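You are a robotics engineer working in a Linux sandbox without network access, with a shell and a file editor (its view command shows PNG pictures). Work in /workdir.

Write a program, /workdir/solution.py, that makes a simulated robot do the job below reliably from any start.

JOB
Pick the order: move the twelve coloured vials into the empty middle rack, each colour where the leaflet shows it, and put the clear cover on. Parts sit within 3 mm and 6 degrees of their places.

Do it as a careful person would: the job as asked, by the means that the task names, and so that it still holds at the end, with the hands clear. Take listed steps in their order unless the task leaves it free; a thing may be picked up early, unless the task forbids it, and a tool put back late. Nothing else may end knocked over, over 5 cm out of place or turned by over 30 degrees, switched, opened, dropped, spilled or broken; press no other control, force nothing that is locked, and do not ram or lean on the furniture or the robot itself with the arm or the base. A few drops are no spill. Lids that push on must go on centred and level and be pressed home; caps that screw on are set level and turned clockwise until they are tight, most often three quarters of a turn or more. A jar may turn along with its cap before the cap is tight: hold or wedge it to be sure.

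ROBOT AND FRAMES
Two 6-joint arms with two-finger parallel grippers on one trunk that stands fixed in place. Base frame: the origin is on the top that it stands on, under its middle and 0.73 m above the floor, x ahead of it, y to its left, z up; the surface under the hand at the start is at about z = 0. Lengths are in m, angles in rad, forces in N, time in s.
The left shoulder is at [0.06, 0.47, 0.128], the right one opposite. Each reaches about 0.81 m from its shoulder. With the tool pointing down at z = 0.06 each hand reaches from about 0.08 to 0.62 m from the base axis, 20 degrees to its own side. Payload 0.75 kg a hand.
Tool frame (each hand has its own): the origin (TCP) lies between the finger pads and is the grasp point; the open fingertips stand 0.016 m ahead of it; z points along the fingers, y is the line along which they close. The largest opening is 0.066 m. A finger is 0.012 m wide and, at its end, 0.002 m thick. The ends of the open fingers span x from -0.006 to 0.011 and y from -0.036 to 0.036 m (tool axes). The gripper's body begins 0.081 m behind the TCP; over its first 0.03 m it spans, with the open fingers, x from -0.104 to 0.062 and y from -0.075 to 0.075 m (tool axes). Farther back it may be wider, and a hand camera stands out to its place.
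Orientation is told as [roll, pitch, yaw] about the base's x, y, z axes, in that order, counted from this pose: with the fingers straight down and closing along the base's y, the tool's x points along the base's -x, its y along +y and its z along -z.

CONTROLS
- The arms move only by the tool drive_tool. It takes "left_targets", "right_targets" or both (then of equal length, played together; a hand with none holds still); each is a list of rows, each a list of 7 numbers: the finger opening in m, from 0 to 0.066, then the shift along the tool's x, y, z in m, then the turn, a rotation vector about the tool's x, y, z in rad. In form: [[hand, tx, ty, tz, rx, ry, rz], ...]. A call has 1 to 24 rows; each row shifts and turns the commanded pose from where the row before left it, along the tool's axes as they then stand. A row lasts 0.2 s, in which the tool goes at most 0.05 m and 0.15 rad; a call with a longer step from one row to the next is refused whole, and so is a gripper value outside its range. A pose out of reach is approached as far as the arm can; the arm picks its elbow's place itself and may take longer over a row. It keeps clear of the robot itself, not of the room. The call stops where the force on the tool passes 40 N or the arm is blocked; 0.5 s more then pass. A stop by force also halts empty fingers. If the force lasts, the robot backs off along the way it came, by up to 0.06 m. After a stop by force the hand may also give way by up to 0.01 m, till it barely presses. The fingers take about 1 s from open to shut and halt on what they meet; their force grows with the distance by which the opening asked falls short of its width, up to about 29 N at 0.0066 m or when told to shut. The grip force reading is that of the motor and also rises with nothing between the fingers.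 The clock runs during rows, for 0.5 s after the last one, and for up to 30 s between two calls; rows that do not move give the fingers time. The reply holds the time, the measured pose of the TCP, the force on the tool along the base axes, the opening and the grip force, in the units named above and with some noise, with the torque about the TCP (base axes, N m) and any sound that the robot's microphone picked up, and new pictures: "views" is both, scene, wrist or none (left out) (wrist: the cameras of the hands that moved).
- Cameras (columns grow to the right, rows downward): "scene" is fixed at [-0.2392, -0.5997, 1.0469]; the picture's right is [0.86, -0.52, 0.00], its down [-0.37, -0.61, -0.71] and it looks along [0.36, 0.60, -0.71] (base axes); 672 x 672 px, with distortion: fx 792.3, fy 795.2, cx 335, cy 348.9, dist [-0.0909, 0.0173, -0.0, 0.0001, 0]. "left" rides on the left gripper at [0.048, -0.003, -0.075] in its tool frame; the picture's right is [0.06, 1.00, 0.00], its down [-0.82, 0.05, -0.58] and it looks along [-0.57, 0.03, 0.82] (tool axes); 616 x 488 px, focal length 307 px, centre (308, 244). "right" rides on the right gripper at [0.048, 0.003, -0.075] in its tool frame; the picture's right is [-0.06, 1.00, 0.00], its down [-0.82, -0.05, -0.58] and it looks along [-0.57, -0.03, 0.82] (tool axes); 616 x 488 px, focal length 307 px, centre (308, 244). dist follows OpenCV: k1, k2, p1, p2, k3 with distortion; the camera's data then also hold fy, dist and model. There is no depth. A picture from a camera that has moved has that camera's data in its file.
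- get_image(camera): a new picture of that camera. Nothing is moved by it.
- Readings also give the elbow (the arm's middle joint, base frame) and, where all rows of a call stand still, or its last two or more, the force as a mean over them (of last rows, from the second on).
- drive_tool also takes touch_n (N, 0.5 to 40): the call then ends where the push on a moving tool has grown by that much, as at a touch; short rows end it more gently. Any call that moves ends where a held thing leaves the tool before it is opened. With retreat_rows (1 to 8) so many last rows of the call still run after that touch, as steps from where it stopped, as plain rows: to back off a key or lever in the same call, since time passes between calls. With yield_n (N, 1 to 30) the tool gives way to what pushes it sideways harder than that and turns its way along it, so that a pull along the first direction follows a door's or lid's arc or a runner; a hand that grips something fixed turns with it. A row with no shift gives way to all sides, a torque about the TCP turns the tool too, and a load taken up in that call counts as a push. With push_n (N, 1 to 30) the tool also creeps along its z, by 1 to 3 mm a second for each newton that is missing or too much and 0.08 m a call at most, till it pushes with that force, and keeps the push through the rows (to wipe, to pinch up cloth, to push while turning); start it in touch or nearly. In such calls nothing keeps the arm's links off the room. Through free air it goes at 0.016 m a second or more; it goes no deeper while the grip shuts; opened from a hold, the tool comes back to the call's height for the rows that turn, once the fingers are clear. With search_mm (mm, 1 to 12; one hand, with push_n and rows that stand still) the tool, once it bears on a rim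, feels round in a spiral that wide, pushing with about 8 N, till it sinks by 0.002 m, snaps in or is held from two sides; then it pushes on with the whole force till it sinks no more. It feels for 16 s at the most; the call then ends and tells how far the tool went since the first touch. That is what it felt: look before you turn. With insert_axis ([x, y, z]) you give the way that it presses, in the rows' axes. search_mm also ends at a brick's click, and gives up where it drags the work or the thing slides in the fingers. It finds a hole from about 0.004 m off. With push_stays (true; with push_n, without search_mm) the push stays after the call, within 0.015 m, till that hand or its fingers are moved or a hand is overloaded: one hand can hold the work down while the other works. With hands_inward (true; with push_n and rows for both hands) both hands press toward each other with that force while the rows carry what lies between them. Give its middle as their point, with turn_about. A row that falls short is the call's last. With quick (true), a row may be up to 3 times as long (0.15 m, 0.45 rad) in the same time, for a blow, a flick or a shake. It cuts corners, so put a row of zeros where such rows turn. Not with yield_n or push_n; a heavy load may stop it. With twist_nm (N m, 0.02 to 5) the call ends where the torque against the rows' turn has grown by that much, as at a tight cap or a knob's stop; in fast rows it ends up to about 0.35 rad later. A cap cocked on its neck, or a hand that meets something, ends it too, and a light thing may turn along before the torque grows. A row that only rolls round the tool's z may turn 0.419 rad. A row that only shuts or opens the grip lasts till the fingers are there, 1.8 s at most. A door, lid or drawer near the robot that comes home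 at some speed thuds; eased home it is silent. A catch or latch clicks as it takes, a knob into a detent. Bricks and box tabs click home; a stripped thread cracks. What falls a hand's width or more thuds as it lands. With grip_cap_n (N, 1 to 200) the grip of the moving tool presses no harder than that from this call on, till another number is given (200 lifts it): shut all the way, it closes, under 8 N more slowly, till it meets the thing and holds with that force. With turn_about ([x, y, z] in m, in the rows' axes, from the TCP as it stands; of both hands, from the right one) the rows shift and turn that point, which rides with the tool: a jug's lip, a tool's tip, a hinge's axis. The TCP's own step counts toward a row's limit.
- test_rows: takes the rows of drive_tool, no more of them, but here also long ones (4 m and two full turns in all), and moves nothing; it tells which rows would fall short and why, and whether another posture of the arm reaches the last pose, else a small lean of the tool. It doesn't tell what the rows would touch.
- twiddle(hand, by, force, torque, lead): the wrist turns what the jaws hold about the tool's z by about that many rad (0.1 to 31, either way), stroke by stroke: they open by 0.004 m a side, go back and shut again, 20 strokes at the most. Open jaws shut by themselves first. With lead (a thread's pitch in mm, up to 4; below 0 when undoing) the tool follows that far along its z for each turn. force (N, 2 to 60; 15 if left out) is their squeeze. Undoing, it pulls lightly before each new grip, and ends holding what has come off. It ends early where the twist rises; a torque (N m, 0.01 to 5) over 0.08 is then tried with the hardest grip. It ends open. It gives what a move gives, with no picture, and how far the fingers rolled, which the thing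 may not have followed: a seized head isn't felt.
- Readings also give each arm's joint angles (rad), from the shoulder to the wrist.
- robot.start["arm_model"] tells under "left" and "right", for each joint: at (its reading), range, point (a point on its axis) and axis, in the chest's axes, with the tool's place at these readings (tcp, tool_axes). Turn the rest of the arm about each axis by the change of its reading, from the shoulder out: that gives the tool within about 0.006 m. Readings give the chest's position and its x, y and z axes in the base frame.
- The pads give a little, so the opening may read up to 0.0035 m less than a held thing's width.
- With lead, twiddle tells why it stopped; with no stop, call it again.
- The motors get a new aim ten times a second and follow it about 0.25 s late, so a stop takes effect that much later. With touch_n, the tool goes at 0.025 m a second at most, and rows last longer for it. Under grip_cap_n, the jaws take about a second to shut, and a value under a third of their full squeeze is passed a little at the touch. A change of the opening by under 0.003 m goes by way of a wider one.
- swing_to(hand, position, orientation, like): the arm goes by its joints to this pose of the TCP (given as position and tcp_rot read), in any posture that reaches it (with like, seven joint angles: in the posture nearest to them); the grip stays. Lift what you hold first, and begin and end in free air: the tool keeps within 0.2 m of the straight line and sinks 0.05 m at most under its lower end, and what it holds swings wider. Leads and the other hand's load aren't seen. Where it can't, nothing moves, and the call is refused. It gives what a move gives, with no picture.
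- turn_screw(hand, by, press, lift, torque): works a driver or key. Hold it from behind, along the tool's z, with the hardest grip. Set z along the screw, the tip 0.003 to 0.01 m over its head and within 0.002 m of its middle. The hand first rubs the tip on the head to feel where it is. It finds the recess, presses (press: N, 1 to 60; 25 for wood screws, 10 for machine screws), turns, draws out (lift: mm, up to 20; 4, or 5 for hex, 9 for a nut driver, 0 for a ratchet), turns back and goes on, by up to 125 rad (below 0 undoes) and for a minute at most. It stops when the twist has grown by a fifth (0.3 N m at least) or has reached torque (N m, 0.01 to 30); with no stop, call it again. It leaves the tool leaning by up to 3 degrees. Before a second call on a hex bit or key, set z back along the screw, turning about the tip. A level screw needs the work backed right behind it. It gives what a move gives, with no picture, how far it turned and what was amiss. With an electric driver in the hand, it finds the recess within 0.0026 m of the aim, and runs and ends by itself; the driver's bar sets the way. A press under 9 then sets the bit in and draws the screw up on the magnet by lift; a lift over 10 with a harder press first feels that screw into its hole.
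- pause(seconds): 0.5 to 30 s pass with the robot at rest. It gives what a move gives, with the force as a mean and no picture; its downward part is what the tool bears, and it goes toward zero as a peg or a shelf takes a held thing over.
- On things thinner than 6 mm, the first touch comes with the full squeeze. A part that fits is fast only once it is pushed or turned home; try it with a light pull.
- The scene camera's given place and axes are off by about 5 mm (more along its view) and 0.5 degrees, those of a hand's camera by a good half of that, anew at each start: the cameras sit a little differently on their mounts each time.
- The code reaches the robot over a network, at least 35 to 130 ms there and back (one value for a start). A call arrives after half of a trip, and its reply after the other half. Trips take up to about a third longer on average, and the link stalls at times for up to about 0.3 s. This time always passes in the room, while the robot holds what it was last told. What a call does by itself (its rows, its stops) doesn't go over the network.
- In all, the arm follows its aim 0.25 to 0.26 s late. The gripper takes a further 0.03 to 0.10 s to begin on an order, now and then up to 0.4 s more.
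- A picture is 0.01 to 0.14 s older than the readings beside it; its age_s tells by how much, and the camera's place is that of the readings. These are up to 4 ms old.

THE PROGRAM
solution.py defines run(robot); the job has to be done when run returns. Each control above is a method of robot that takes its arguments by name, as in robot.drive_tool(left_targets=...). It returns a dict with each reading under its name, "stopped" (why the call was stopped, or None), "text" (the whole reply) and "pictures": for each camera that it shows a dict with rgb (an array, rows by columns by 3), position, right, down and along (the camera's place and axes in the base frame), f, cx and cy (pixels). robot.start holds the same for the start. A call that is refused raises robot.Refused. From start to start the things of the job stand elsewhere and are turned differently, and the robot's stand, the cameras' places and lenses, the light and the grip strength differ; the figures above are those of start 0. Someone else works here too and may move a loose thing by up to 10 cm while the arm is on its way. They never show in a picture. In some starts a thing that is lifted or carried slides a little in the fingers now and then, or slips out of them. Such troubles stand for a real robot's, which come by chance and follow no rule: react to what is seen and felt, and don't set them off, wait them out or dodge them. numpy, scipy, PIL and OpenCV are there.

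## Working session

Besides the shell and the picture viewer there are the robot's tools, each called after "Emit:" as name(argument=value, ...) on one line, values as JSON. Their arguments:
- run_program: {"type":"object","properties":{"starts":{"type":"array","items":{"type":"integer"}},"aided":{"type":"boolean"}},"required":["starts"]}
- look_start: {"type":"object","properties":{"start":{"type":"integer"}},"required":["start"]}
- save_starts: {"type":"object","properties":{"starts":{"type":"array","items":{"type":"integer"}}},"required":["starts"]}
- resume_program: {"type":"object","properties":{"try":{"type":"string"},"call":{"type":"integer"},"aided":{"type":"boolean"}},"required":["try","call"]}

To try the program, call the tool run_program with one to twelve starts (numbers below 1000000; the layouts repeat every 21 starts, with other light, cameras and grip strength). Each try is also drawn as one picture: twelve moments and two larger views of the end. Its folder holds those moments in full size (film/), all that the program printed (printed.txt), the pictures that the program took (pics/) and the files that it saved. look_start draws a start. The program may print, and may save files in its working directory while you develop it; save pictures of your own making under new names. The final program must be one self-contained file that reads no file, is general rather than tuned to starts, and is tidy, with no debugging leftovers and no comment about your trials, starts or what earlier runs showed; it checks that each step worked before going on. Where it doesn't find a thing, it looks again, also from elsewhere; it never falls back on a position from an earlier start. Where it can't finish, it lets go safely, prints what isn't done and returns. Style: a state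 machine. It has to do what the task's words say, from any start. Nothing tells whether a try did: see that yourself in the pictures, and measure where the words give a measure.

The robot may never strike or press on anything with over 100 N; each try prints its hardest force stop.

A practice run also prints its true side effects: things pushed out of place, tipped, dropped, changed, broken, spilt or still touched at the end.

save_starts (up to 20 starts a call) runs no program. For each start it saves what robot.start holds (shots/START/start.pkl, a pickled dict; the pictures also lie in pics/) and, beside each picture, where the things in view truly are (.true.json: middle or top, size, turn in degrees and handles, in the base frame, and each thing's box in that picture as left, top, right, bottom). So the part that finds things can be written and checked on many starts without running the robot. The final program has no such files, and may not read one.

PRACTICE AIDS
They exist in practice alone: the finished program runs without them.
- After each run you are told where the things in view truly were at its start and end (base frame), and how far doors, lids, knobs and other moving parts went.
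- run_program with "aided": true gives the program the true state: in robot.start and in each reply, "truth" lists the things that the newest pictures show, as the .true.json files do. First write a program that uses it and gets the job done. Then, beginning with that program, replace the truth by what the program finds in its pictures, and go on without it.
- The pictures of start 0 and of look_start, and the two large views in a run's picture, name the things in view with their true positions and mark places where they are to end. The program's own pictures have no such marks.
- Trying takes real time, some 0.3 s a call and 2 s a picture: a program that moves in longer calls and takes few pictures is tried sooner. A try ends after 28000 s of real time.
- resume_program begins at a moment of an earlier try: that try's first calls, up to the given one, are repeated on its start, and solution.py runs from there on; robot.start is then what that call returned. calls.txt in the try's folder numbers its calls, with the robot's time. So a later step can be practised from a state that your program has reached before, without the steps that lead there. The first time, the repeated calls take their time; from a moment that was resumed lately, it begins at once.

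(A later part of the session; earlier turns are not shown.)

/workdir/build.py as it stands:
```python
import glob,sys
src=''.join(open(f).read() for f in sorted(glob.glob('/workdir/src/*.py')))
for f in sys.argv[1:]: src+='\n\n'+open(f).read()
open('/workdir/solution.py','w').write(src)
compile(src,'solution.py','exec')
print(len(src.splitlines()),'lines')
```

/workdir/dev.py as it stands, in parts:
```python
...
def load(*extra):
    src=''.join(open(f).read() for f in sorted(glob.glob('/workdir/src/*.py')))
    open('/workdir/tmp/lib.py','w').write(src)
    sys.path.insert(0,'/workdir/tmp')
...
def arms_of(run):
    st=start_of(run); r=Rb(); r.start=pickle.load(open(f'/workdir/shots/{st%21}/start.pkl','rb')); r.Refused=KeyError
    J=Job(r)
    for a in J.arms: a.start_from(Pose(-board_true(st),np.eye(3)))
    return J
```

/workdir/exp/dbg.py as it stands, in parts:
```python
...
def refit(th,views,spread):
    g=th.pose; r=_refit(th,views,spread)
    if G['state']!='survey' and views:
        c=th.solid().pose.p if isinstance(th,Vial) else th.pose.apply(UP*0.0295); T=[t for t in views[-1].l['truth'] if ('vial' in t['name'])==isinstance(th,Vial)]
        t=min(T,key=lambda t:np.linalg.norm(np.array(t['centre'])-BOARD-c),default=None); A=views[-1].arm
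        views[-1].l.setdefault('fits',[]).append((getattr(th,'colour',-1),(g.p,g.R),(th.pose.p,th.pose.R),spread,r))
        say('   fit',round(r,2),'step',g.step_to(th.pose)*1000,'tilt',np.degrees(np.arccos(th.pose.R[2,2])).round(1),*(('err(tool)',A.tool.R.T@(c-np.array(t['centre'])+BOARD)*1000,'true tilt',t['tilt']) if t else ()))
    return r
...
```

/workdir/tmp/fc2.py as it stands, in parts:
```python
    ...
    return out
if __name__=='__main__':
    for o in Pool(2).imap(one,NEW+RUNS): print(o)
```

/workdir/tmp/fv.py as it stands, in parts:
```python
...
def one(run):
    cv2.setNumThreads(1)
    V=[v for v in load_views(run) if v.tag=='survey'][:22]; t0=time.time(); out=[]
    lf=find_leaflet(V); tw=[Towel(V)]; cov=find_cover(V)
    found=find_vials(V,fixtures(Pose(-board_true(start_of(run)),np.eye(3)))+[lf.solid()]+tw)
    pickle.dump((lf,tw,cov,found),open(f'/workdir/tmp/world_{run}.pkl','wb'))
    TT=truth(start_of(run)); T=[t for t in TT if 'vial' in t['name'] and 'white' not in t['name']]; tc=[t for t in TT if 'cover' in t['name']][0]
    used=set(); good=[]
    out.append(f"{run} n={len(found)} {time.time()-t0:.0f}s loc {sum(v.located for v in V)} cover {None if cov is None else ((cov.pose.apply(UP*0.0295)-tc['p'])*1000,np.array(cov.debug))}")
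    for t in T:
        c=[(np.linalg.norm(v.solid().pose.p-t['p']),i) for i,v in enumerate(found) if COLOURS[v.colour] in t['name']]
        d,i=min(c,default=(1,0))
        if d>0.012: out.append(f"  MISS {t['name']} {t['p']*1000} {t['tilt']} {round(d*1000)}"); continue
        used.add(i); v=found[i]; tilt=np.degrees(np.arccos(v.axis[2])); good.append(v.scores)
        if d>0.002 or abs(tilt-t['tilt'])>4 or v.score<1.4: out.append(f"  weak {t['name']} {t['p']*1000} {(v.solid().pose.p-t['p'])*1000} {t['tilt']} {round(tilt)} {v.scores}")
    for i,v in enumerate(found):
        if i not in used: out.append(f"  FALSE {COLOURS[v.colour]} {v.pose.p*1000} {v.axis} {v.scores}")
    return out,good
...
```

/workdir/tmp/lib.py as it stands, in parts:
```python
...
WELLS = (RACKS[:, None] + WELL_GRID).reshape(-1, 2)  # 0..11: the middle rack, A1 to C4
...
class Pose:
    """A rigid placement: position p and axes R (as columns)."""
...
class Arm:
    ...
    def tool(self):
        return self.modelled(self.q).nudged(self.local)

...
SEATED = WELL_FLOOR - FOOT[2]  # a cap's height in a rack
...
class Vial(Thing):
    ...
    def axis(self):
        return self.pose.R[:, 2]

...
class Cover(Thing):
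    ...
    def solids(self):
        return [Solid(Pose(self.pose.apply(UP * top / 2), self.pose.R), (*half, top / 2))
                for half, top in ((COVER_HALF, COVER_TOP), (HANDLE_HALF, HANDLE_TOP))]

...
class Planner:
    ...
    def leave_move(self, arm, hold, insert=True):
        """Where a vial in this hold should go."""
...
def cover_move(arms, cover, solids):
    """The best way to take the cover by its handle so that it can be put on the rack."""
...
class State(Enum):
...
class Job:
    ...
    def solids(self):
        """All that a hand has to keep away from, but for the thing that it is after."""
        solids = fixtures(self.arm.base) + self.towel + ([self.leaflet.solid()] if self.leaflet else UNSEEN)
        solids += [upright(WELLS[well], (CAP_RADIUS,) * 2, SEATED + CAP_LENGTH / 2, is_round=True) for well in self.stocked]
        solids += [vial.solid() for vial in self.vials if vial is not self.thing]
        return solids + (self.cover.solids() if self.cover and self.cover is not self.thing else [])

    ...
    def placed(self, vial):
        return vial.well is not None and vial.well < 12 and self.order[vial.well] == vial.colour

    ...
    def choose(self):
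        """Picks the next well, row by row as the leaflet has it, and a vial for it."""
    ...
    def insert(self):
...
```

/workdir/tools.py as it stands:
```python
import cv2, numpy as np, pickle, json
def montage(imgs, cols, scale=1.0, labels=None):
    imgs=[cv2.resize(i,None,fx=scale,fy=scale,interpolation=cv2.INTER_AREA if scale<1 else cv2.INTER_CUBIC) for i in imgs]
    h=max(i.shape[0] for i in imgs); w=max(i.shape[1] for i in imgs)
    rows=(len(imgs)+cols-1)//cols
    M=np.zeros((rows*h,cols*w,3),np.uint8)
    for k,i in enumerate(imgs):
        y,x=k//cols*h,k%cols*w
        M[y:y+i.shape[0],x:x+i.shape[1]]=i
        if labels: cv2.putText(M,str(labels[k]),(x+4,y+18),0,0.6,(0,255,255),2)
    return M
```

```bash
cd /workdir && cat > tmp/pl.py <<'E'
import sys; sys.path.insert(0,'/workdir')
from dev import *
from multiprocessing import Pool
def beta(h): return round(np.degrees(np.arctan2(-h.R[0,2],-h.R[2,2])))
def setup(run):
    J=arms_of(run); J.leaflet,J.towel,J.cover,J.vials=pickle.load(open(f'/workdir/tmp/world_{run}.pkl','rb'))
    J.vials=J.vials[:12]; J.order=np.array(['RYGK'.index(c) for c in 'RYGRGKRYYGKK']); J.stocked-={v.well for v in J.vials}; J.misses=5
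    return J
def one(run):
    cv2.setNumThreads(1)
    J=setup(run); out=[]; tmax=0
    for k in range(30):
        t0=time.time()
        try: s=J.choose()
        except Trouble as e: out.append('TROUBLE '+str(e)+str([(v.pose.p*1000).round() for v in J.vials if not J.placed(v)])); break
        if s is not State.TAKE: break
        m=J.move; l=J.planner.leave_move(m.arm,m.hold); tmax=max(tmax,time.time()-t0)
        tilt=round(np.degrees(np.arccos(J.thing.axis[2])))
        if l.arm is None: out.append('NOLEAVE'); break
        new=l.tool@l.hold
        out.append(f"{m.arm.side[0]}{J.planner.well}"+(f"[t{tilt}]" if tilt>10 else '')+f"b{beta(m.hold)}({m.value:.1f})"+('' if l.well is not None else ('>STAND' if new.R[2,2]>0.9 else '>LAY')+str((new.p[:2]*1000).round().astype(int))))
        J.thing.pose=new if l.well is None else Pose(np.r_[WELLS[l.well],SEATED],np.eye(3))
    J.thing=J.cover; m=cover_move(J.arms,J.cover,J.solids())
    return f"{run} {tmax:.1f}s "+' '.join(out)+f" COVER {m.arm and m.arm.side} {m.value:.1f} {m.hold and beta(m.hold)}"
if __name__=='__main__':
    for o in Pool(2).imap(one,eval(sys.argv[1])): print(o)
E
OMP_NUM_THREADS=1 timeout 550 python3 tmp/pl.py NEW+RUNS
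```

```text
011_start1 0.2s l0b20(-1.4) r1b30(-2.8) r2b0(-0.1) r3b0(-0.2) r4b20(-2.3) l5b30(-3.2) l6b30(-3.5) r7b0(-0.9) l8b20(-1.5) r9b10(-1.1) r10b0(-1.1) r11b0(-0.9) COVER right -0.2 0
011_start3 0.1s l0b20(-0.5) l1b20(-2.7) r2b0(-0.2) r3b0(-0.1) l4b10(-2.0) r5b20(-1.9) l6b20(-1.7) r7b0(-0.8) l8b20(-1.4) l9b10(-2.6) l10b20(-2.8) r11b0(-0.8) COVER right -0.2 0
011_start5 0.1s l0b0(-0.1) l1b0(-1.5) r2b20(-0.7) r3b10(-0.4) l4b0(-0.3) l5b10(-2.5) l6b0(-0.9) r7b10(-1.0) l8b0(-1.2) l9b0(-0.9) l10b0(-0.9) r11b0(-0.9) COVER right -0.8 20
011_start6 0.1s l0b0(-0.2) l1b10(-1.6) r2b20(-1.4) r3b0(-0.2) l4b10(-1.9) l5b20(-2.1) l6b10(-1.1) r7b10(-1.0) l8b0(-1.3) l9b0(-0.9) l10b10(-2.5) r11b0(-0.8) COVER right -0.5 10/workdir/tmp/pl.py:18: RuntimeWarning: invalid value encountered in arccos
  tilt=round(np.degrees(np.arccos(J.thing.axis[2])))
multiprocessing.pool.RemoteTraceback: 
"""
Traceback (most recent call last):
  File "/workdir/tmp/pl.py", line 18, in one
    tilt=round(np.degrees(np.arccos(J.thing.axis[2])))
ValueError: cannot convert float NaN to integer
"""

The above exception was the direct cause of the following exception:

Traceback (most recent call last):
  File "/workdir/tmp/pl.py", line 26, in <module>
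    for o in Pool(2).imap(one,eval(sys.argv[1])): print(o)
             ~~~~~~~~~~~~^^^^^^^^^^^^^^^^^^^^^^^
ValueError: cannot convert float NaN to integer
```

```bash
cd /workdir && sed -i 's/np.arccos(J.thing.axis\[2\])/np.arccos(min(1,J.thing.axis[2]))/' tmp/pl.py && sed -i 's/np.arccos(th.pose.R\[2,2\])/np.arccos(min(1,th.pose.R[2,2]))/' exp/dbg.py && OMP_NUM_THREADS=1 timeout 550 python3 tmp/pl.py "NEW[4:]+RUNS"
```

```text
011_start8 4.4s l0b0(-1.1) l1b10(-1.5) r2[t90]b-90(-7.2)>LAY[-246 -216] r2[t90]b60(-4.3)>STAND[-210  100] l2b0(-0.1) r3b0(-0.2) l4b10(-1.9) l5b20(-2.5) l6b0(-2.1) r7b0(-0.8) l8b0(-1.3) l9b0(-0.9) l10b0(-0.9) r11b10(-1.0) COVER right -0.6 10
011_start9 0.2s l0b10(-0.5) l1b20(-2.6) r2b0(-0.2) r3b0(-0.1) l4b20(-2.1) r5b20(-1.8) l6b20(-1.9) r7b0(-0.8) l8b20(-1.4) l9b10(-1.1) l10b20(-2.8) r11b0(-0.8) COVER right -0.2 0
011_start12 0.2s l0b0(-0.0) l1b0(-1.5) l2b10(-0.3) l3b20(-0.6) l4b10(-1.9) l5b20(-1.2) l6b0(-0.9) l7b10(-0.9) l8b0(-1.2) l9b0(-0.9) l10b10(-2.5) l11b20(-2.0) COVER left -0.7 20
011_start13 0.1s l0b10(-0.5) l1b20(-2.6) r2b20(-1.4) r3b0(-0.2) l4b20(-2.0) r5b20(-1.8) l6b20(-1.7) r7b0(-0.8) l8b20(-1.4) l9b10(-1.1) l10b20(-2.8) r11b0(-0.8) COVER right -0.3 0
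011_start14 6.9s l0[t76]b90(-6.6)>LAY[-176  144] l0[t90]b60(-4.2)>STAND[-100   80] l0b0(-0.0) l1b0(-1.4) r2b10(-0.4) r3b0(-0.2) l4b10(-2.0) l5b20(-2.0) l6[t91]b90(-8.1)>LAY[-176  144] l6[t90]b60(-4.9)>STAND[-100   80] l6b0(-0.8) r7[t90]b-90(-8.1)>LAY[-88 -92] r7[t90]b-52(-5.1)>STAND[-240 -230] r7b0(-0.8) l8b0(-1.3) l9b0(-0.9) l10b20(-2.5) r11[t67]b90(-7.5)>LAY[ -40 -263] r11[t90]b60(-4.9)>STAND[-100  -80] r11b0(-0.8) COVER right -0.5 10
011_start18 2.2s l0b0(-0.1) l1b10(-1.6) r2b10(-0.3) r3b0(-0.2) l4[t89]b-52(-4.2)>STAND[-240  160] l4b0(-0.2) l5b10(-2.5) l6b0(-0.9) r7b0(-0.9) l8b0(-1.3) l9b0(-0.9) l10b0(-0.9) r11b0(-0.9) COVER right -0.5 10
010_start0 7.2s l0b0(-0.1) l1b0(-1.5) l2b0(-0.2) r3b10(-0.6) l4[t92]b-90(-9.2)>LAY[104  16] l4[t90]b-52(-4.4)>STAND[-210  100] l4b0(-0.2) l5b20(-2.0) l6b0(-1.3) l7b0(-1.9) l8b10(-0.4) l9[t87]b-90(-8.2)>LAY[104  16] l9[t90]b-52(-5.1)>STAND[-210  100] l9b0(-0.8) l10b10(-2.4) r11b10(-1.1) COVER left -0.7 20
010_start2 1.4s l0b30(-2.5) r1b30(-3.0) r2[t91]b60(-4.2)>STAND[-210   20] r2b0(-0.1) r3b0(-0.2) l4b30(-2.9) r5b20(-2.0) l6b30(-2.2) r7b0(-0.8) l8b20(-1.4) r9b20(-2.7) l10b30(-3.3) r11b0(-0.8) COVER right -0.2 0
010_start7 1.5s l0[t92]b60(-4.3)>STAND[-210  -20] l0b10(-1.6) l1b20(-1.4) r2b0(-0.2) r3b0(-0.1) l4b10(-1.9) r5b10(-1.0) r6b0(-0.8) r7b0(-0.9) l8b0(-1.9) l9b10(-1.2) l10b20(-2.8) r11b0(-0.8) COVER right -0.2 0
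010_start8 3.7s l0b0(-1.1) l1b0(-1.5) r2[t89]b-90(-7.3)>LAY[-206 -216] r2[t90]b60(-4.3)>STAND[-210  100] r3b0(-0.1) l4b0(-0.2) l5b0(-0.9) r7b0(-0.2) l8b0(-1.3) l9b10(-2.5) l10b10(-1.8) r11b10(-0.9) TROUBLE no vial that is needed can be reached[] COVER right -0.6 10
010_start10 6.8s l0b0(-1.1) l1b0(-1.5) l2b0(-0.2) r3b10(-0.4) l4b10(-1.9) l5b20(-2.0) l6b0(-1.0) l7b20(-1.9) l8b0(-0.2) l9[t89]b-105(-8.9)>LAY[-117   40] l9[t90]b60(-5.1)>STAND[-100   40] l9b0(-0.8) l10b10(-2.6) r11b10(-1.0) COVER left -0.9 30
010_start11 1.7s l0b0(-0.2) l1b10(-1.7) r2b0(-0.3) r3b0(-0.1) l4b10(-1.9) l5b20(-2.5) l6b10(-1.1) r7b0(-0.8) l8b0(-1.2) l9[t102]b60(-5.0)>STAND[-100    0] l9b0(-0.9) l10b10(-1.0) r11b0(-0.8) COVER right -0.4 10
010_start14 6.8s l0[t76]b90(-6.6)>LAY[-176  144] l0[t90]b60(-4.2)>STAND[-100   80] l0b0(-0.0) l1b0(-1.5) r2b10(-0.4) r3b0(-0.2) l4b10(-2.1) l5b20(-2.0) l6[t95]b90(-8.2)>LAY[-176  144] l6[t90]b60(-4.9)>STAND[-100   80] l6b0(-0.8) r7[t90]b-90(-8.8)>LAY[-88 -92] r7[t90]b-52(-5.1)>STAND[-240 -230] r7b0(-0.8) l8b0(-1.3) l9b0(-0.9) l10b10(-2.6) r11[t62]b75(-7.8)>LAY[ -40 -263] r11[t90]b60(-4.9)>STAND[-100  -80] r11b0(-0.8) COVER right -0.5 10
010_start15 6.8s l0b20(-1.3) l1b20(-1.4) r2b0(-0.2) r3b0(-0.1) l4b10(-2.0) l5b20(-2.8) l6b20(-1.8) r7b0(-0.8) l8b10(-1.8) l9b10(-1.1) r11[t89]b-90(-7.4)>LAY[-117    0] r11[t90]b-52(-4.4)>STAND[-230 -130] r11b0(-0.2) TROUBLE no vial that is needed can be reached[] COVER right -0.3 0
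010_start16 1.7s l0[t92]b60(-4.6)>STAND[-100   80] l0b0(-0.2) l1b10(-1.6) r2b0(-0.3) r3b10(-1.8) l4b0(-0.2) l5b10(-1.0) l6b10(-1.1) r7b0(-0.8) l8b0(-1.3) l9b0(-0.9) l10b10(-2.5) r11b0(-0.9) COVER right -0.4 10
010_start17 1.0s l0b0(-0.1) l1b0(-1.2) r2[t88]b60(-4.2)>STAND[-210   20] l2b0(-0.1) r3b20(-0.7) l4b0(-0.1) l5b10(-2.5) r7b20(-0.9) l8b0(-1.6) l9b0(-0.9) l10b0(-0.1) r11b20(-1.1) TROUBLE no vial that is needed can be reached[] COVER left -1.2 30
010_start19 6.3s l0b0(-0.1) l1b0(-1.5) l2b10(-0.5) l3b0(-0.3) l4b10(-1.9) l5b20(-2.5) l6b10(-0.9) r7b20(-1.1) l8b0(-1.3) l9b10(-2.4) l10b20(-2.1) l11[t89]b-105(-9.4)>LAY[-117    0] l11[t90]b60(-5.1)>STAND[-210   20] l11b0(-0.8) COVER right -1.1 30
010_start20 7.2s l0b0(-0.1) l1b0(-1.5) r2[t89]b90(-7.3)>LAY[-235 -292] r2[t90]b60(-4.3)>STAND[-210   60] l2b0(-0.1) l3b0(-0.2) l4b10(-2.0) l5b20(-2.6) l6b0(-1.1) r7[t99]b-90(-7.7)>LAY[-256 -266] r7[t90]b60(-5.0)>STAND[-100  -80] l7b0(-0.8) l8b0(-1.2) l9b10(-2.6) l10[t101]b90(-8.3)>LAY[-176  104] l10[t90]b60(-4.9)>STAND[-100   40] l10b0(-0.8) r11b10(-1.1) COVER right -0.9 20
009_start4 6.1s l0b0(-0.1) l1b0(-1.5) r2b10(-0.3) r3b0(-0.2) l4[t93]b60(-4.6)>STAND[-100   80] l4b0(-0.1) l5b20(-2.1) l6[t90]b-90(-8.3)>LAY[-117   80] l6[t90]b-52(-5.1)>STAND[-240  160] l6b0(-0.8) r7b0(-0.8) l8b0(-1.3) l9b0(-0.8) l10b10(-2.4) r11[t51]b-52(-6.7)>STAND[-220 -230] r11b0(-0.8) COVER right -0.6 10
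```

```bash
cd /workdir && python3 build.py exp/dbg.py
```

```text
1805 lines
```

Emit:
run_program(starts=[5,8], aided=true)

```text
start 5: the program ran to its end; ended at 713 s after 515 calls; force stops 0; side effects: none; picture: runs/012_start5/film.png
truly, at the start (base frame, m): red capped vial middle [0.49, 0.268, 0.024], turned 113.0 degrees; black capped vial middle [0.4, 0.285, 0.035], turned -76.0 degrees; green capped vial middle [0.486, 0.151, 0.024], turned -178.0 degrees; yellow capped vial middle [0.373, 0.225, 0.035], turned -68.0 degrees; yellow capped vial middle [0.307, 0.285, 0.035], turned -139.0 degrees; green capped vial middle [0.222, 0.293, 0.032], turned -154.0 degrees; red capped vial middle [0.251, 0.338, 0.032], turned -148.0 degrees; black capped vial middle [0.211, 0.218, 0.032], turned 148.0 degrees; black capped vial middle [0.46, -0.216, 0.032], turned 11.0 degrees; red capped vial middle [0.371, -0.256, 0.032], turned -131.0 degrees; green capped vial middle [0.341, -0.133, 0.032], turned 57.0 degrees; yellow capped vial middle [0.323, -0.244, 0.032], turned -119.0 degrees; clear rack cover middle [0.203, -0.156, 0.037], turned 72.0 degrees; white capped vial middle [0.4, -0.115, 0.035], turned -94.0 degrees; white capped vial middle [0.373, -0.145, 0.035], turned -132.0 degrees; white capped vial middle [0.427, -0.115, 0.035], turned -35.0 degrees
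truly, at the end (base frame, m): red capped vial middle [0.367, 0.085, 0.035], turned 115.0 degrees; yellow capped vial middle [0.312, 0.084, 0.035], turned -97.0 degrees; green capped vial middle [0.34, 0.085, 0.035], turned -145.0 degrees; clear rack cover middle [0.339, 0.038, 0.053], turned 90.0 degrees; yellow towel middle [0.295, -0.425, 0.027], its own corners [[0.219, -0.355, 0.007], [0.303, -0.448, 0.003], [0.358, -0.544, 0.003], [0.24, -0.386, 0.027]], 21% lying open; white capped vial middle [0.28, 0.286, 0.035], turned -101.0 degrees; white capped vial middle [0.253, 0.256, 0.035], turned -134.0 degrees; white capped vial middle [0.372, 0.286, 0.035], turned -152.0 degrees; white capped vial middle [0.307, 0.256, 0.035], turned -99.0 degrees; white capped vial middle [0.372, 0.256, 0.035], turned -121.0 degrees; twelve well store rack middle [0.28, 0.241, 0.021], turned -90.0 degrees; white capped vial middle [0.253, 0.226, 0.035], turned -112.0 degrees; white capped vial middle [0.28, 0.226, 0.035], turned -25.0 degrees; white capped vial middle [0.426, 0.286, 0.035], turned -123.0 degrees; white capped vial middle [0.307, 0.226, 0.035], turned -66.0 degrees; white capped vial middle [0.399, 0.256, 0.035], turned -58.0 degrees
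TAKE: the vial sticks in its well
TAKE: the thing to take is not where it was
done

start 8: the program ran to its end; ended at 303 s after 182 calls; force stops 0; side effects: pick vial c2 is still touched; picture: runs/012_start8/film.png
truly, at the start (base frame, m): red capped vial middle [0.377, 0.255, 0.035], turned -118.0 degrees; black capped vial middle [0.35, 0.285, 0.035], turned -76.0 degrees; green capped vial middle [0.35, 0.195, 0.035], turned -134.0 degrees; yellow capped vial middle [0.323, 0.225, 0.035], turned -68.0 degrees; yellow capped vial middle [0.257, 0.285, 0.035], turned -139.0 degrees; green capped vial middle [0.181, 0.317, 0.032], turned 80.0 degrees; red capped vial middle [0.203, 0.285, 0.035], turned -105.0 degrees; black capped vial middle [0.168, 0.197, 0.032], turned 21.0 degrees; black capped vial middle [0.437, -0.079, 0.024], turned 86.0 degrees; red capped vial middle [0.285, -0.239, 0.032], turned -178.0 degrees; green capped vial middle [0.317, -0.294, 0.006], turned -12.0 degrees; yellow capped vial middle [0.284, -0.083, 0.032], turned 9.0 degrees; clear rack cover middle [0.183, -0.126, 0.038], turned 142.0 degrees; white capped vial middle [0.35, -0.115, 0.035], turned -94.0 degrees; white capped vial middle [0.323, -0.145, 0.035], turned -132.0 degrees; white capped vial middle [0.323, 0.255, 0.035], turned -122.0 degrees
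truly, at the end (base frame, m): red capped vial middle [0.318, 0.084, 0.035], turned -136.0 degrees; black capped vial middle [0.349, 0.285, 0.035], turned -76.0 degrees; green capped vial middle [0.349, 0.195, 0.035], turned -134.0 degrees; yellow capped vial middle [0.317, 0.054, 0.035], turned -23.0 degrees; yellow capped vial middle [0.257, 0.285, 0.035], turned -139.0 degrees; green capped vial middle [0.181, 0.317, 0.032], turned 80.0 degrees; red capped vial middle [0.203, 0.285, 0.035], turned -105.0 degrees; black capped vial middle [0.168, 0.197, 0.032], turned 21.0 degrees; black capped vial middle [0.437, -0.079, 0.024], turned 86.0 degrees; red capped vial middle [0.285, -0.239, 0.032], turned -178.0 degrees; green capped vial middle [0.071, -0.221, 0.082], turned -104.0 degrees; yellow capped vial middle [0.284, -0.083, 0.032], turned 9.0 degrees; clear rack cover middle [0.183, -0.126, 0.038], turned 142.0 degrees; white capped vial middle [0.23, 0.285, 0.035], turned -101.0 degrees; white capped vial middle [0.322, 0.285, 0.035], turned -152.0 degrees; white capped vial middle [0.257, 0.255, 0.035], turned -99.0 degrees
SURVEY: the leaflet cannot be read
SURVEY: there is no free way
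SET_DOWN: there is no free way
SET_DOWN: there is no free way
SET_DOWN: there is no free way
SET_DOWN: there is no free way
SET_DOWN: there is no free way
SET_DOWN: there is no free way
SET_DOWN: there is no free way
SET_DOWN: there is no free way
SET_DOWN: there is no free way
SET_DOWN: there is no free way
SET_DOWN: there is no free way
SET_DOWN: there is no free way
y([0.25, self.arm.shoulder[1], 0.22]), base.R @ TOOL_DOWN))
    ~~~~~~~^^^^^^^^^^^^^^^^^^^^^^^^^^^^^^^^^^^^^^^^^^^^^^^^^^^^^^^^^^^^^^^^^^^^^^^^^^
  File "solution.py", line 1471, in go
    travel(self.arm, target, self.solids(), self.spheres(), look)
                                            ~~~~~~~~~~~~^^
  File "solution.py", line 1451, in spheres
    return np.concatenate([hand, np.c_[self.hold.apply(self.thing.spheres[:, :3]), self.thing.spheres[:, 3]]])
                                                       ^^^^^^^^^^^^^^^^^^
AttributeError: 'NoneType' object has no attribute 'spheres'
```

View /workdir/runs/012_start5/film.png

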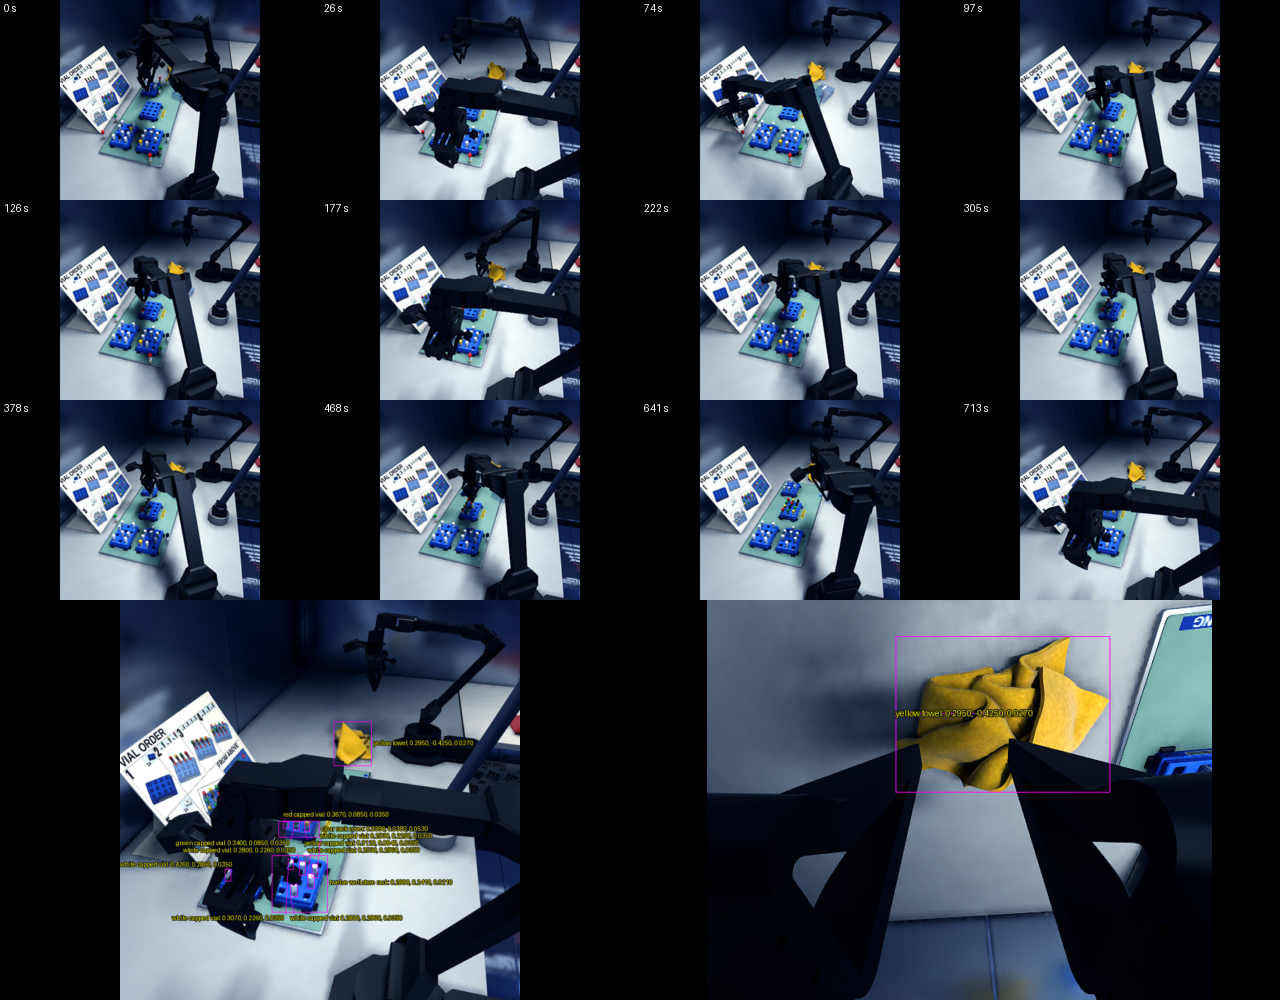

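```bash
cd /workdir; cut -c1-260 runs/012_start5/out.txt | head -130
```

```text
FIND_BOARD call 0 t None real 0
SURVEY call 0 t None real 1
    [('r', [150, 228, 41], 1.63), ('r', [31, -296, 49], 1.6), ('r', [-89, 298, 49], 1.45), ('y', [34, 185, 52], 1.94), ('y', [-33, 245, 52], 1.82), ('y', [-17, -284, 49], 1.42), ('g', [-118, 253, 49], 1.57), ('g', [1, -173, 49], 1.57), ('g', [147, 111, 41], 1.
CHOOSE call 24 t 59.1 real 102
   -> TAKE left 0 [150.4 228.   41. ] well 0 val -0.1 beta -0.0 hold [ 3.3  0.  12. ] tool [152.7 225.7  53. ] q [-0.4  0.7  1.2 -0.   1.3  0.4]
TAKE call 24 t 59.1 real 102
   pic 22 left loc True [-0.2  0.4 -0.1  0.   1.1  0.1] (np.float64(0.65), 37)
   fit 0.89 step [-0.5 -0.  -0.1 -6.4 -6.4 -0. ] tilt 0.6 err(tool) [-0.1 -0.1  0.1] true tilt 0
   creep r [-0.2 -0.8 -1.1  0.   0.9] t [-0.8 -0.7 -0.6  0.7  1.5] z [15. 12.  6.  3.  0.] F [2. 3. 2. 2. 2.]
CARRY call 33 t 82.4 real 131
   pic 23 left loc True [-0.3  0.2 -0.3  1.8  1.  -0.5] (np.float64(0.7), 44)
   fit 0.95 step [ 0.3 -0.5 -0.1 -6.9  9.9  0.1] tilt 1.3 err(tool) [-0.8  0.2  1.5] true tilt 2
   -> INSERT left 0 [149.1 229.7 106.5] well 0 val -0.0 beta 0.0 hold [ 3.3 -0.2 12.1] tool [29.3 42.7 68.1] q [-0.9  0.8  1.1  0.   1.3 -0. ]
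INSERT call 33 t 82.4 real 131
   pic 24 left loc True [-0.2 -0.  -0.2  0.8 -3.  -0.2] (np.float64(0.88), 88)
   fit 0.71 step [-0.1  0.1  0.6 11.3 15.3  0.4] tilt 0.4 err(tool) [-0.8 -0.2 -0.1] true tilt 0
   fit 0.74 step [-0.2  0.4  1.5  6.8 17.3  0.4] tilt 0.1 err(tool) [-0.5 -0.2 -1. ] true tilt 0
   fit 0.74 step [  -0.     0.2    1.2 -204.2 -190.5   -5.5] tilt 0.3 err(tool) [-0.6 -0.2 -0.6] true tilt 0
   fit 0.42 step [ -0.9   1.2  -1.  -22.  -21.8  -0.6] tilt 19.8 err(tool) [-5.3 -0.   0.6] true tilt 0
   fit 0.33 step [   1.8   -2.    -3.4 -135.2 -132.4   -4.2] tilt 22.7 err(tool) [ 3.1 -0.4  2.5] true tilt 0
   fit 0.23 step [-0.6  0.1 -0.8 -3.  -4.3  0.5] tilt 35.5 err(tool) [-10.4  -0.5  -1.6] true tilt 0
   fit 0.26 step [   4.    -3.9   -4.2 -126.1  -97.5   19.1] tilt 47.4 err(tool) [ 6.1 -0.7 -0.9] true tilt 0
   fit 0.1 step [   3.    -1.5    7.8 -103.  -113.6   14.7] tilt 66.9 err(tool) [-20.2   1.4 -17.2] true tilt 0
   pic 25 left loc True [ 0.   0.3 -0.1 -1.3 -2.4  0.4] (np.float64(0.85), 75)
   fit 0.75 step [-0.   0.1  0.4  3.4  6.7  0.1] tilt 0.3 err(tool) [ 0.1 -0.6 -0.6] true tilt 1
   fit 0.7 step [-0.2  0.4  1.4 -2.3  9.5  0.1] tilt 0.6 err(tool) [ 0.4 -0.5 -1.5] true tilt 1
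   fit 0.67 step [   0.1    0.1    1.3 -201.2 -191.6   -3.7] tilt 1.2 err(tool) [ 0.1 -0.5 -1.4] true tilt 1
   fit 0.11 step [ -4.7   4.5  -6.2 -34.8 -36.4  -0.4] tilt 20.3 err(tool) [ 0.9 -0.8  5.1] true tilt 1
   fit 0.19 step [-6.7  5.3 -7.5 27.8 24.3 -1.9] tilt 36.2 err(tool) [18.4 -1.5  3.6] true tilt 1
   fit 0.18 step [ -4.6   4.   -5.9 -19.8 -12.4  -4.3] tilt 35.9 err(tool) [-3.5 -1.1  2.8] true tilt 1
   fit 0.29 step [   3.8   -5.    -0.9 -147.4 -125.5   14.8] tilt 46.0 err(tool) [ 5.4 -1.9 -4.5] true tilt 1
   fit 0.18 step [   2.3   -2.     8.8 -198.9 -203.8    1. ] tilt 73.9 err(tool) [-19.6  -0.1 -20.3] true tilt 1
   creep r [ 0.3 -0.9 -0.2  0.3  0.5  0.1  0.1 -0.3 -0.6 -1.6  0.9] t [ 2.4  0.5 -0.4 -0.2 -0.2 -0.5 -0.2 -0.2 -0.3 -0.3  0.1] z [27. 26. 24. 21. 18. 16. 13.  9.  6.  2. -1.] F [3. 3. 3. 4. 3. 3. 3. 2. 3. 2. 2.]
   creep r [-1.6  0.3] t [0.7 1. ] z [-12. -12.] F [-2.  0.]
   pic 26 left loc True [-0.4  0.3 -0.1 -0.5 -1.1  0.3] (np.float64(0.69), 61)
   fit 0.82 step [ 0.5  0.2  0.1 -3.1 -1.6  0. ] tilt 0.2 err(tool) [ 0.4 -0.2 -0.2] true tilt 0
CHOOSE call 51 t 100.8 real 167
   -> TAKE left 1 [ 33.5 185.2  52.3] well 1 val -1.6 beta -0.0 hold [ 3.3  0.  12. ] tool [ 31.2 182.8  64.3] q [-0.7  0.5  1.6 -0.   1.1  1.8]
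TAKE call 51 t 100.8 real 167
   pic 27 left loc True [ 0.1 -0.6  0.2  4.9 -0.7 -2.2] (np.float64(0.64), 103)
   fit 0.59 step [-0.4  0.3  0.   3.9  2.6  0. ] tilt 0.2 err(tool) [ 0.4 -0.3 -0.3] true tilt 0
   creep r [ 0.2  0.5  0.2  0.3 -0.6] t [-0.4 -0.8 -0.3 -0.2  1.4] z [13. 10.  6.  1.  0.] F [3. 3. 3. 3. 3.]
   creep r [-0.5 -0.6  0.4] t [-0.1  0.  -0.3] z [-24. -22. -22.] F [-5. -5. -1.]
  TROUBLE Trouble('the vial sticks in its well')
RECOVER call 64 t 117.4 real 194
CARRY call 65 t 119.2 real 198
   pic 28 left loc True [ 0.7 -0.4  1.   1.5  1.7 -0.4] (np.float64(0.53), 101)
   fit 0.75 step [  0.1  -0.3   0.7  -0.5 -11.   -0.1] tilt 0.6 err(tool) [ 0.7  1.2 -1.8] true tilt 1
   fit 0.81 step [ -0.3  -0.2   0.1 -11.  -19.9  -0.2] tilt 1.2 err(tool) [ 0.5  1.1 -1.3] true tilt 1
   -> INSERT left 1 [ 32.2 186.6 116.8] well 1 val -0.1 beta 0.0 hold [ 2.   0.3 10.3] tool [26.8 13.  66.3] q [-0.9  0.8  0.9 -0.   1.4  0.7]
INSERT call 66 t None real 200
   pic 29 left loc True [-0.5 -0.1 -0.5  1.4  0.   3.1] (np.float64(0.65), 123)
   fit 0.61 step [-0.  -0.1 -0.1 -3.9 -0.9  0. ] tilt 0.3 err(tool) [-0.3 -0.4 -0.7] true tilt 1
   fit 0.69 step [-0.3 -0.4 -1.1 -3.  -9.3 -0. ] tilt 0.7 err(tool) [-0.6 -0.5  0.3] true tilt 1
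   fit 0.39 step [ -0.2  -0.7   0.3  41.3 -23.9 -10.2] tilt 20.0 err(tool) [ 4.3 -0.2 -1.7] true tilt 1
   fit 0.24 step [ 0.1  1.3  1.8 91.5  6.7 -2.8] tilt 11.5 err(tool) [-1.8 -0.5 -3.3] true tilt 1
   fit 0.41 step [  -0.3   -3.1   -5.8 -216.2  -44.1  -15.2] tilt 22.6 err(tool) [2.3 0.1 4.7] true tilt 1
   fit 0.33 step [  1.    1.    4.3 -18.    2.7  -1.7] tilt 35.0 err(tool) [-7.8  0.4 -8.6] true tilt 1
   fit 0.46 step [   1.9    6.8   -8.4 -122.9   -0.6    1. ] tilt 50.7 err(tool) [18.7  1.6  3.2] true tilt 1
   fit 0.41 step [ -1.3  -2.1   0.  103.8  25.7 -32.9] tilt 50.9 err(tool) [-13.5  -2.4  -7.4] true tilt 1
   pic 30 left loc True [-0.4 -0.1 -0.5 -1.6 -3.8  2.5] (np.float64(0.7), 124)
   fit 0.69 step [-0.1  0.1  0.4  7.4  1.2 -0.1] tilt 0.7 err(tool) [-0.5 -0.5  0.5] true tilt 1
   fit 0.71 step [-0.2  0.4  0.9  4.6 -1.8 -0. ] tilt 0.9 err(tool) [-0.3 -0.5 -0. ] true tilt 1
   fit 0.71 step [  -0.1    0.1    0.5 -290.4   -3.3    3.7] tilt 0.7 err(tool) [-0.7 -0.5  0.8] true tilt 1
   fit 0.23 step [ 0.1  2.4  3.2 80.  18.  -6.2] tilt 13.4 err(tool) [-1.9 -0.6 -3.3] true tilt 1
   fit 0.45 step [-0.  -3.2 -4.3 80.8 -5.  -5.7] tilt 38.2 err(tool) [ 6.7 -0.3  2.4] true tilt 1
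   fit 0.36 step [  0.    0.4   0.5 -93.6 -11.7  10.7] tilt 40.6 err(tool) [-10.6  -0.1  -4.4] true tilt 1
   fit 0.48 step [ -1.2   4.1   8.5 150.7   9.2  16.9] tilt 65.1 err(tool) [ 18.9  -2.  -16.1] true tilt 1
   fit 0.38 step [ -1.4  -1.8  -1.1   3.3  13.9 -22.3] tilt 57.9 err(tool) [-15.5  -2.2  -6.8] true tilt 1
   creep r [ 0.2 -0.3 -1.2  0.4  0.3  0.4 -0.5 -0.4 -0.5] t [ 0.4  0.4  0.3  0.3  0.8 -1.  -0.9 -0.8 -0.8] z [29. 24. 20. 20. 18. 14. 11. 10.  9.] F [ 2.  2.  2.  3.  3.  3.  1.  4. -1.]
   creep r [-1.3 -0.9] t [-0.1 -0.1] z [-12. -12.] F [-1.  1.]
   pic 31 left loc True [ 0.7 -0.9 -0.1  0.  -0.7 -0.4] (np.float64(0.64), 140)
   fit 0.86 step [-0.2 -0.1 -0.1 -2.8 -0.7  0. ] tilt 0.2 err(tool) [-1.1 -0.2  0.1] true tilt 0
CHOOSE call 81 t 136.7 real 238
   -> TAKE right 2 [   0.9 -172.9   49.1] well 2 val -0.7 beta 20.0 hold [ 3.3  0.  12. ] tool [  -0.2 -172.9   61.5] q [ 1.   0.5  1.6 -0.4  0.9  1.3]
TAKE call 81 t 136.7 real 238
   pic 32 right loc True [ 0.1  0.1 -0.7  0.9  0.8 -3.1] (np.float64(0.53), 49)
   fit 0.8 step [ -0.3  -0.3  -0.1  -2.9 -32.7  -0. ] tilt 2.2 err(tool) [-0.2 -0.2  0.1] true tilt 0
   creep r [-0.  -0.4 -0.6 -1.2  1.1] t [-0.8 -1.1 -1.2 -0.1  0.9] z [15. 10.  7.  2. -0.] F [3. 4. 3. 2. 3.]
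CARRY call 91 t 153.7 real 264
   pic 33 right loc True [ 0.1  0.1 -0.2 -0.3 -0.5  0.6] (np.float64(0.78), 68)
   fit 0.61 step [ 0.3  0.7  1.1 16.1 62.3 -1.2] tilt 2.0 err(tool) [ 0.7  0.3 -1.4] true tilt 2
   fit 0.74 step [ 1.6  0.2 -0.4 44.9 85.5 -3.2] tilt 3.7 err(tool) [0.4 0.3 0.3] true tilt 2
   fit 0.74 step [   2.1    0.2   -1.    51.3 -207.1   -2. ] tilt 4.1 err(tool) [0.2 0.3 1. ] true tilt 2
   fit 0.74 step [  1.2   0.2   0.3  39.6 377.5  -4.3] tilt 3.3 err(tool) [ 0.6  0.3 -0.4] true tilt 2
   fit 0.77 step [   2.4    0.2   -1.4   58.9 -501.3   -0.9] tilt 4.4 err(tool) [0.  0.3 1.6] true tilt 2
   -> INSERT right 2 [   0.8 -172.2  107.5] well 2 val -0.5 beta 26.0 hold [ 1.2  0.2 13.9] tool [ 24.2 -19.1  69. ] q [ 1.   0.8  1.2 -0.1  0.8  0. ]
INSERT call 91 t 153.7 real 264
   pic 34 right loc True [-0.7 -0.5  0.2  0.4  3.3  4.4] (np.float64(0.78), 73)
   fit 0.74 step [ 0.8  0.7 -1.2  6.4 -3.7  0.3] tilt 0.5 err(tool) [-0.9 -0.6  2.9] true tilt 3
   fit 0.76 step [ 1.2  1.1 -1.7  0.1  3.7 -0.1] tilt 0.1 err(tool) [-1.1 -0.7  3.6] true tilt 3
   pic 35 right loc True [-0.4  0.   0.7 -0.2  1.3  0.5] (np.float64(0.91), 54)
   fit 0.83 step [  0.2   0.3  -0.3  13.  -10.2   0.5] tilt 1.1 err(tool) [-1.5 -0.7  2.3] true tilt 3
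   creep r [-1.1 -2.6 -0.5  4.6  1.   0.5  0.1 -0.4] t [-0.3 -0.1 -0.5 -0.2  1.2  0.5 -0.2 -0.1] z [27. 22. 19. 18. 14. 13. 11. 11.] F [-1.  1. -0.  3.  2.  4.  2.  0.]
   creep r [-1.7 -1.6] t [0.3 0.3] z [-13. -13.] F [-2.  1.]
   pic 36 right loc True [-0.3  0.9  0.2 -0.6 -1.3  1.6] (np.float64(0.74), 70)
   fit 0.71 step [ 0.2 -0.2 -0.2 -0.1 -0.9 -0. ] tilt 0.1 err(tool) [ 0.1 -0.3  0.2] true tilt 0
CHOOSE call 106 t 171.5 real 303
   -> TAKE right 0 [  30.8 -296.2   49. ] well 3 val -0.4 beta 10.0 hold [ 3.3  0.  12. ] tool [  31.8 -295.6   61.4] q [ 0.6  0.3  1.8 -0.1  0.8  0.1]
TAKE call 106 t 171.5 real 303
   pic 37 right loc True [-2.6  0.1 -0.8 -1.2  3.1  3.8] (np.float64(0.56), 27)
   fit 0.96 step [ -2.9   0.1  -0.2   2.5 -11.3   0. ] tilt 0.7 err(tool) [ 2.5  1.3 -0.2] true tilt 0
   creep r [ 1.2 -0.9 -2.2  0.6  2.   1.1] t [-0.1  0.2  0.9  1.   0.5 -0.2] z [14.  9.  1.  1.  1. -0.] F [4. 3. 0. 2. 2. 3.]
CARRY call 116 t 183.8 real 322
   pic 38 right loc True [-1.3  0.4  0.1  0.7  2.5  2.2] (np.float64(0.61), 28)
   fit 0.81 step [ 0.1  0.1 -0.1  1.   8.3 -0.1] tilt 0.6 err(tool) [ 1.8  1.8 -0.8] true tilt 1
   -> INSERT right 0 [  27.5 -299.3  110.5] well 3 val -0.3 beta 11.0 hold [ 4.1 -0.  11.4] tool [ 27.4 -43.1  68. ] q [ 1.   0.9  0.9  0.   1.2 -0.3]
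INSERT call 116 t 183.8 real 322
   pic 39 right loc True [ 0.5  0.3  0.2  0.2 -0.4 -0.1] (np.float64(0.64), 107)
   fit 0.79 step [ 0.   0.2 -1.   0.6 -2.6  0. ] tilt 0.7 err(tool) [-0.9 -0.1  0.9] true tilt 1
   pic 40 right loc True [ 0.6  0.3  0.1 -0.5  0.6  0.6] (np.float64(0.62), 96)
   fit 0.79 step [  0.3   0.8  -0.9 -33.6   9.2  -0.5] tilt 1.8 err(tool) [-1.   0.2  0.8] true tilt 0
   creep r [-2.3 -0.3 -0.6  0.2  1.   0.2] t [ 0.5  0.3 -0.2 -0.4 -0.2 -0.3] z [14. 11.  7.  7.  6.  6.] F [ 1. -0. -1.  0.  2. -2.]
   creep r [-1.7 -0.7 -0.2  1.2] t [ 0.1 -0.9  0.1 -0.1] z [-11.  -6.  -5.  -4.] F [-3. -2. -4. -1.]
   pic 41 right loc True [-0.3 -0.3 -0.5 -0.3  0.2 -1.7] (np.float64(0.62), 121)
   fit 0.64 step [-0.3  0.4  0.1  1.2  1.3  0. ] tilt 0.1 err(tool) [-0.3  0.5 -0.1] true tilt 0
CHOOSE call 131 t 200.6 real 356
   -> TAKE left 2 [-117.5  253.2   49.1] well 4 val -0.3 beta -0.0 hold [ 3.3  0.  12. ] tool [-114.3  252.3   61.1] q [-0.8  0.   2.2 -0.   1.  -0.4]
TAKE call 131 t 200.6 real 357
   pic 42 left loc True [-0.4 -0.4 -0.5 -0.1  1.1 -1.6] (np.float64(0.63), 97)
   fit 0.96 step [-0.1 -0.7  0.   4.9 -4.1 -0. ] tilt 0.3 err(tool) [-0.5 -0.4 -0.1] true tilt 0
   creep r [ 1.1 -0.4 -0.1  0.1  0.1] t [-0.9 -0.3 -0.9 -1.1  0.9] z [12.  9.  5.  1. -0.] F [3. 3. 3. 3. 3.]
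CARRY call 141 t 216.7 real 382
   pic 43 left loc True [-0.1  0.1 -0.1  0.2 -0.3 -0.1] (np.float64(0.56), 57)
   fit 0.78 step [-0.1  0.1  0.7  3.   8.2  0.1] tilt 1.1 err(tool) [ 0.3 -0.8 -0.6] true tilt 1
   -> INSERT left 2 [-119.3  257.   112.6] well 4 val -0.1 beta 1.0 hold [ 3.4  0.1 10.5] tool [ 3.3 44.9 66.5] q [-0.9  0.7  1.2 -0.   1.3 -0.8]
INSERT call 141 t 216.7 real 382
   pic 44 left loc True [ 0.4 -0.1 -0.4  1.2  0.8 -3.7] (np.float64(0.79), 101)
   fit 0.73 step [-0.2  0.   0.4  2.8  3.8  0. ] tilt 0.7 err(tool) [ 0.5 -0.8 -0.8] true tilt 1
   fit 0.73 step [-0.6 -0.1  1.5  6.1  0.4 -0. ] tilt 0.7 err(tool) [ 0.8 -0.8 -1.8] true tilt 1
```

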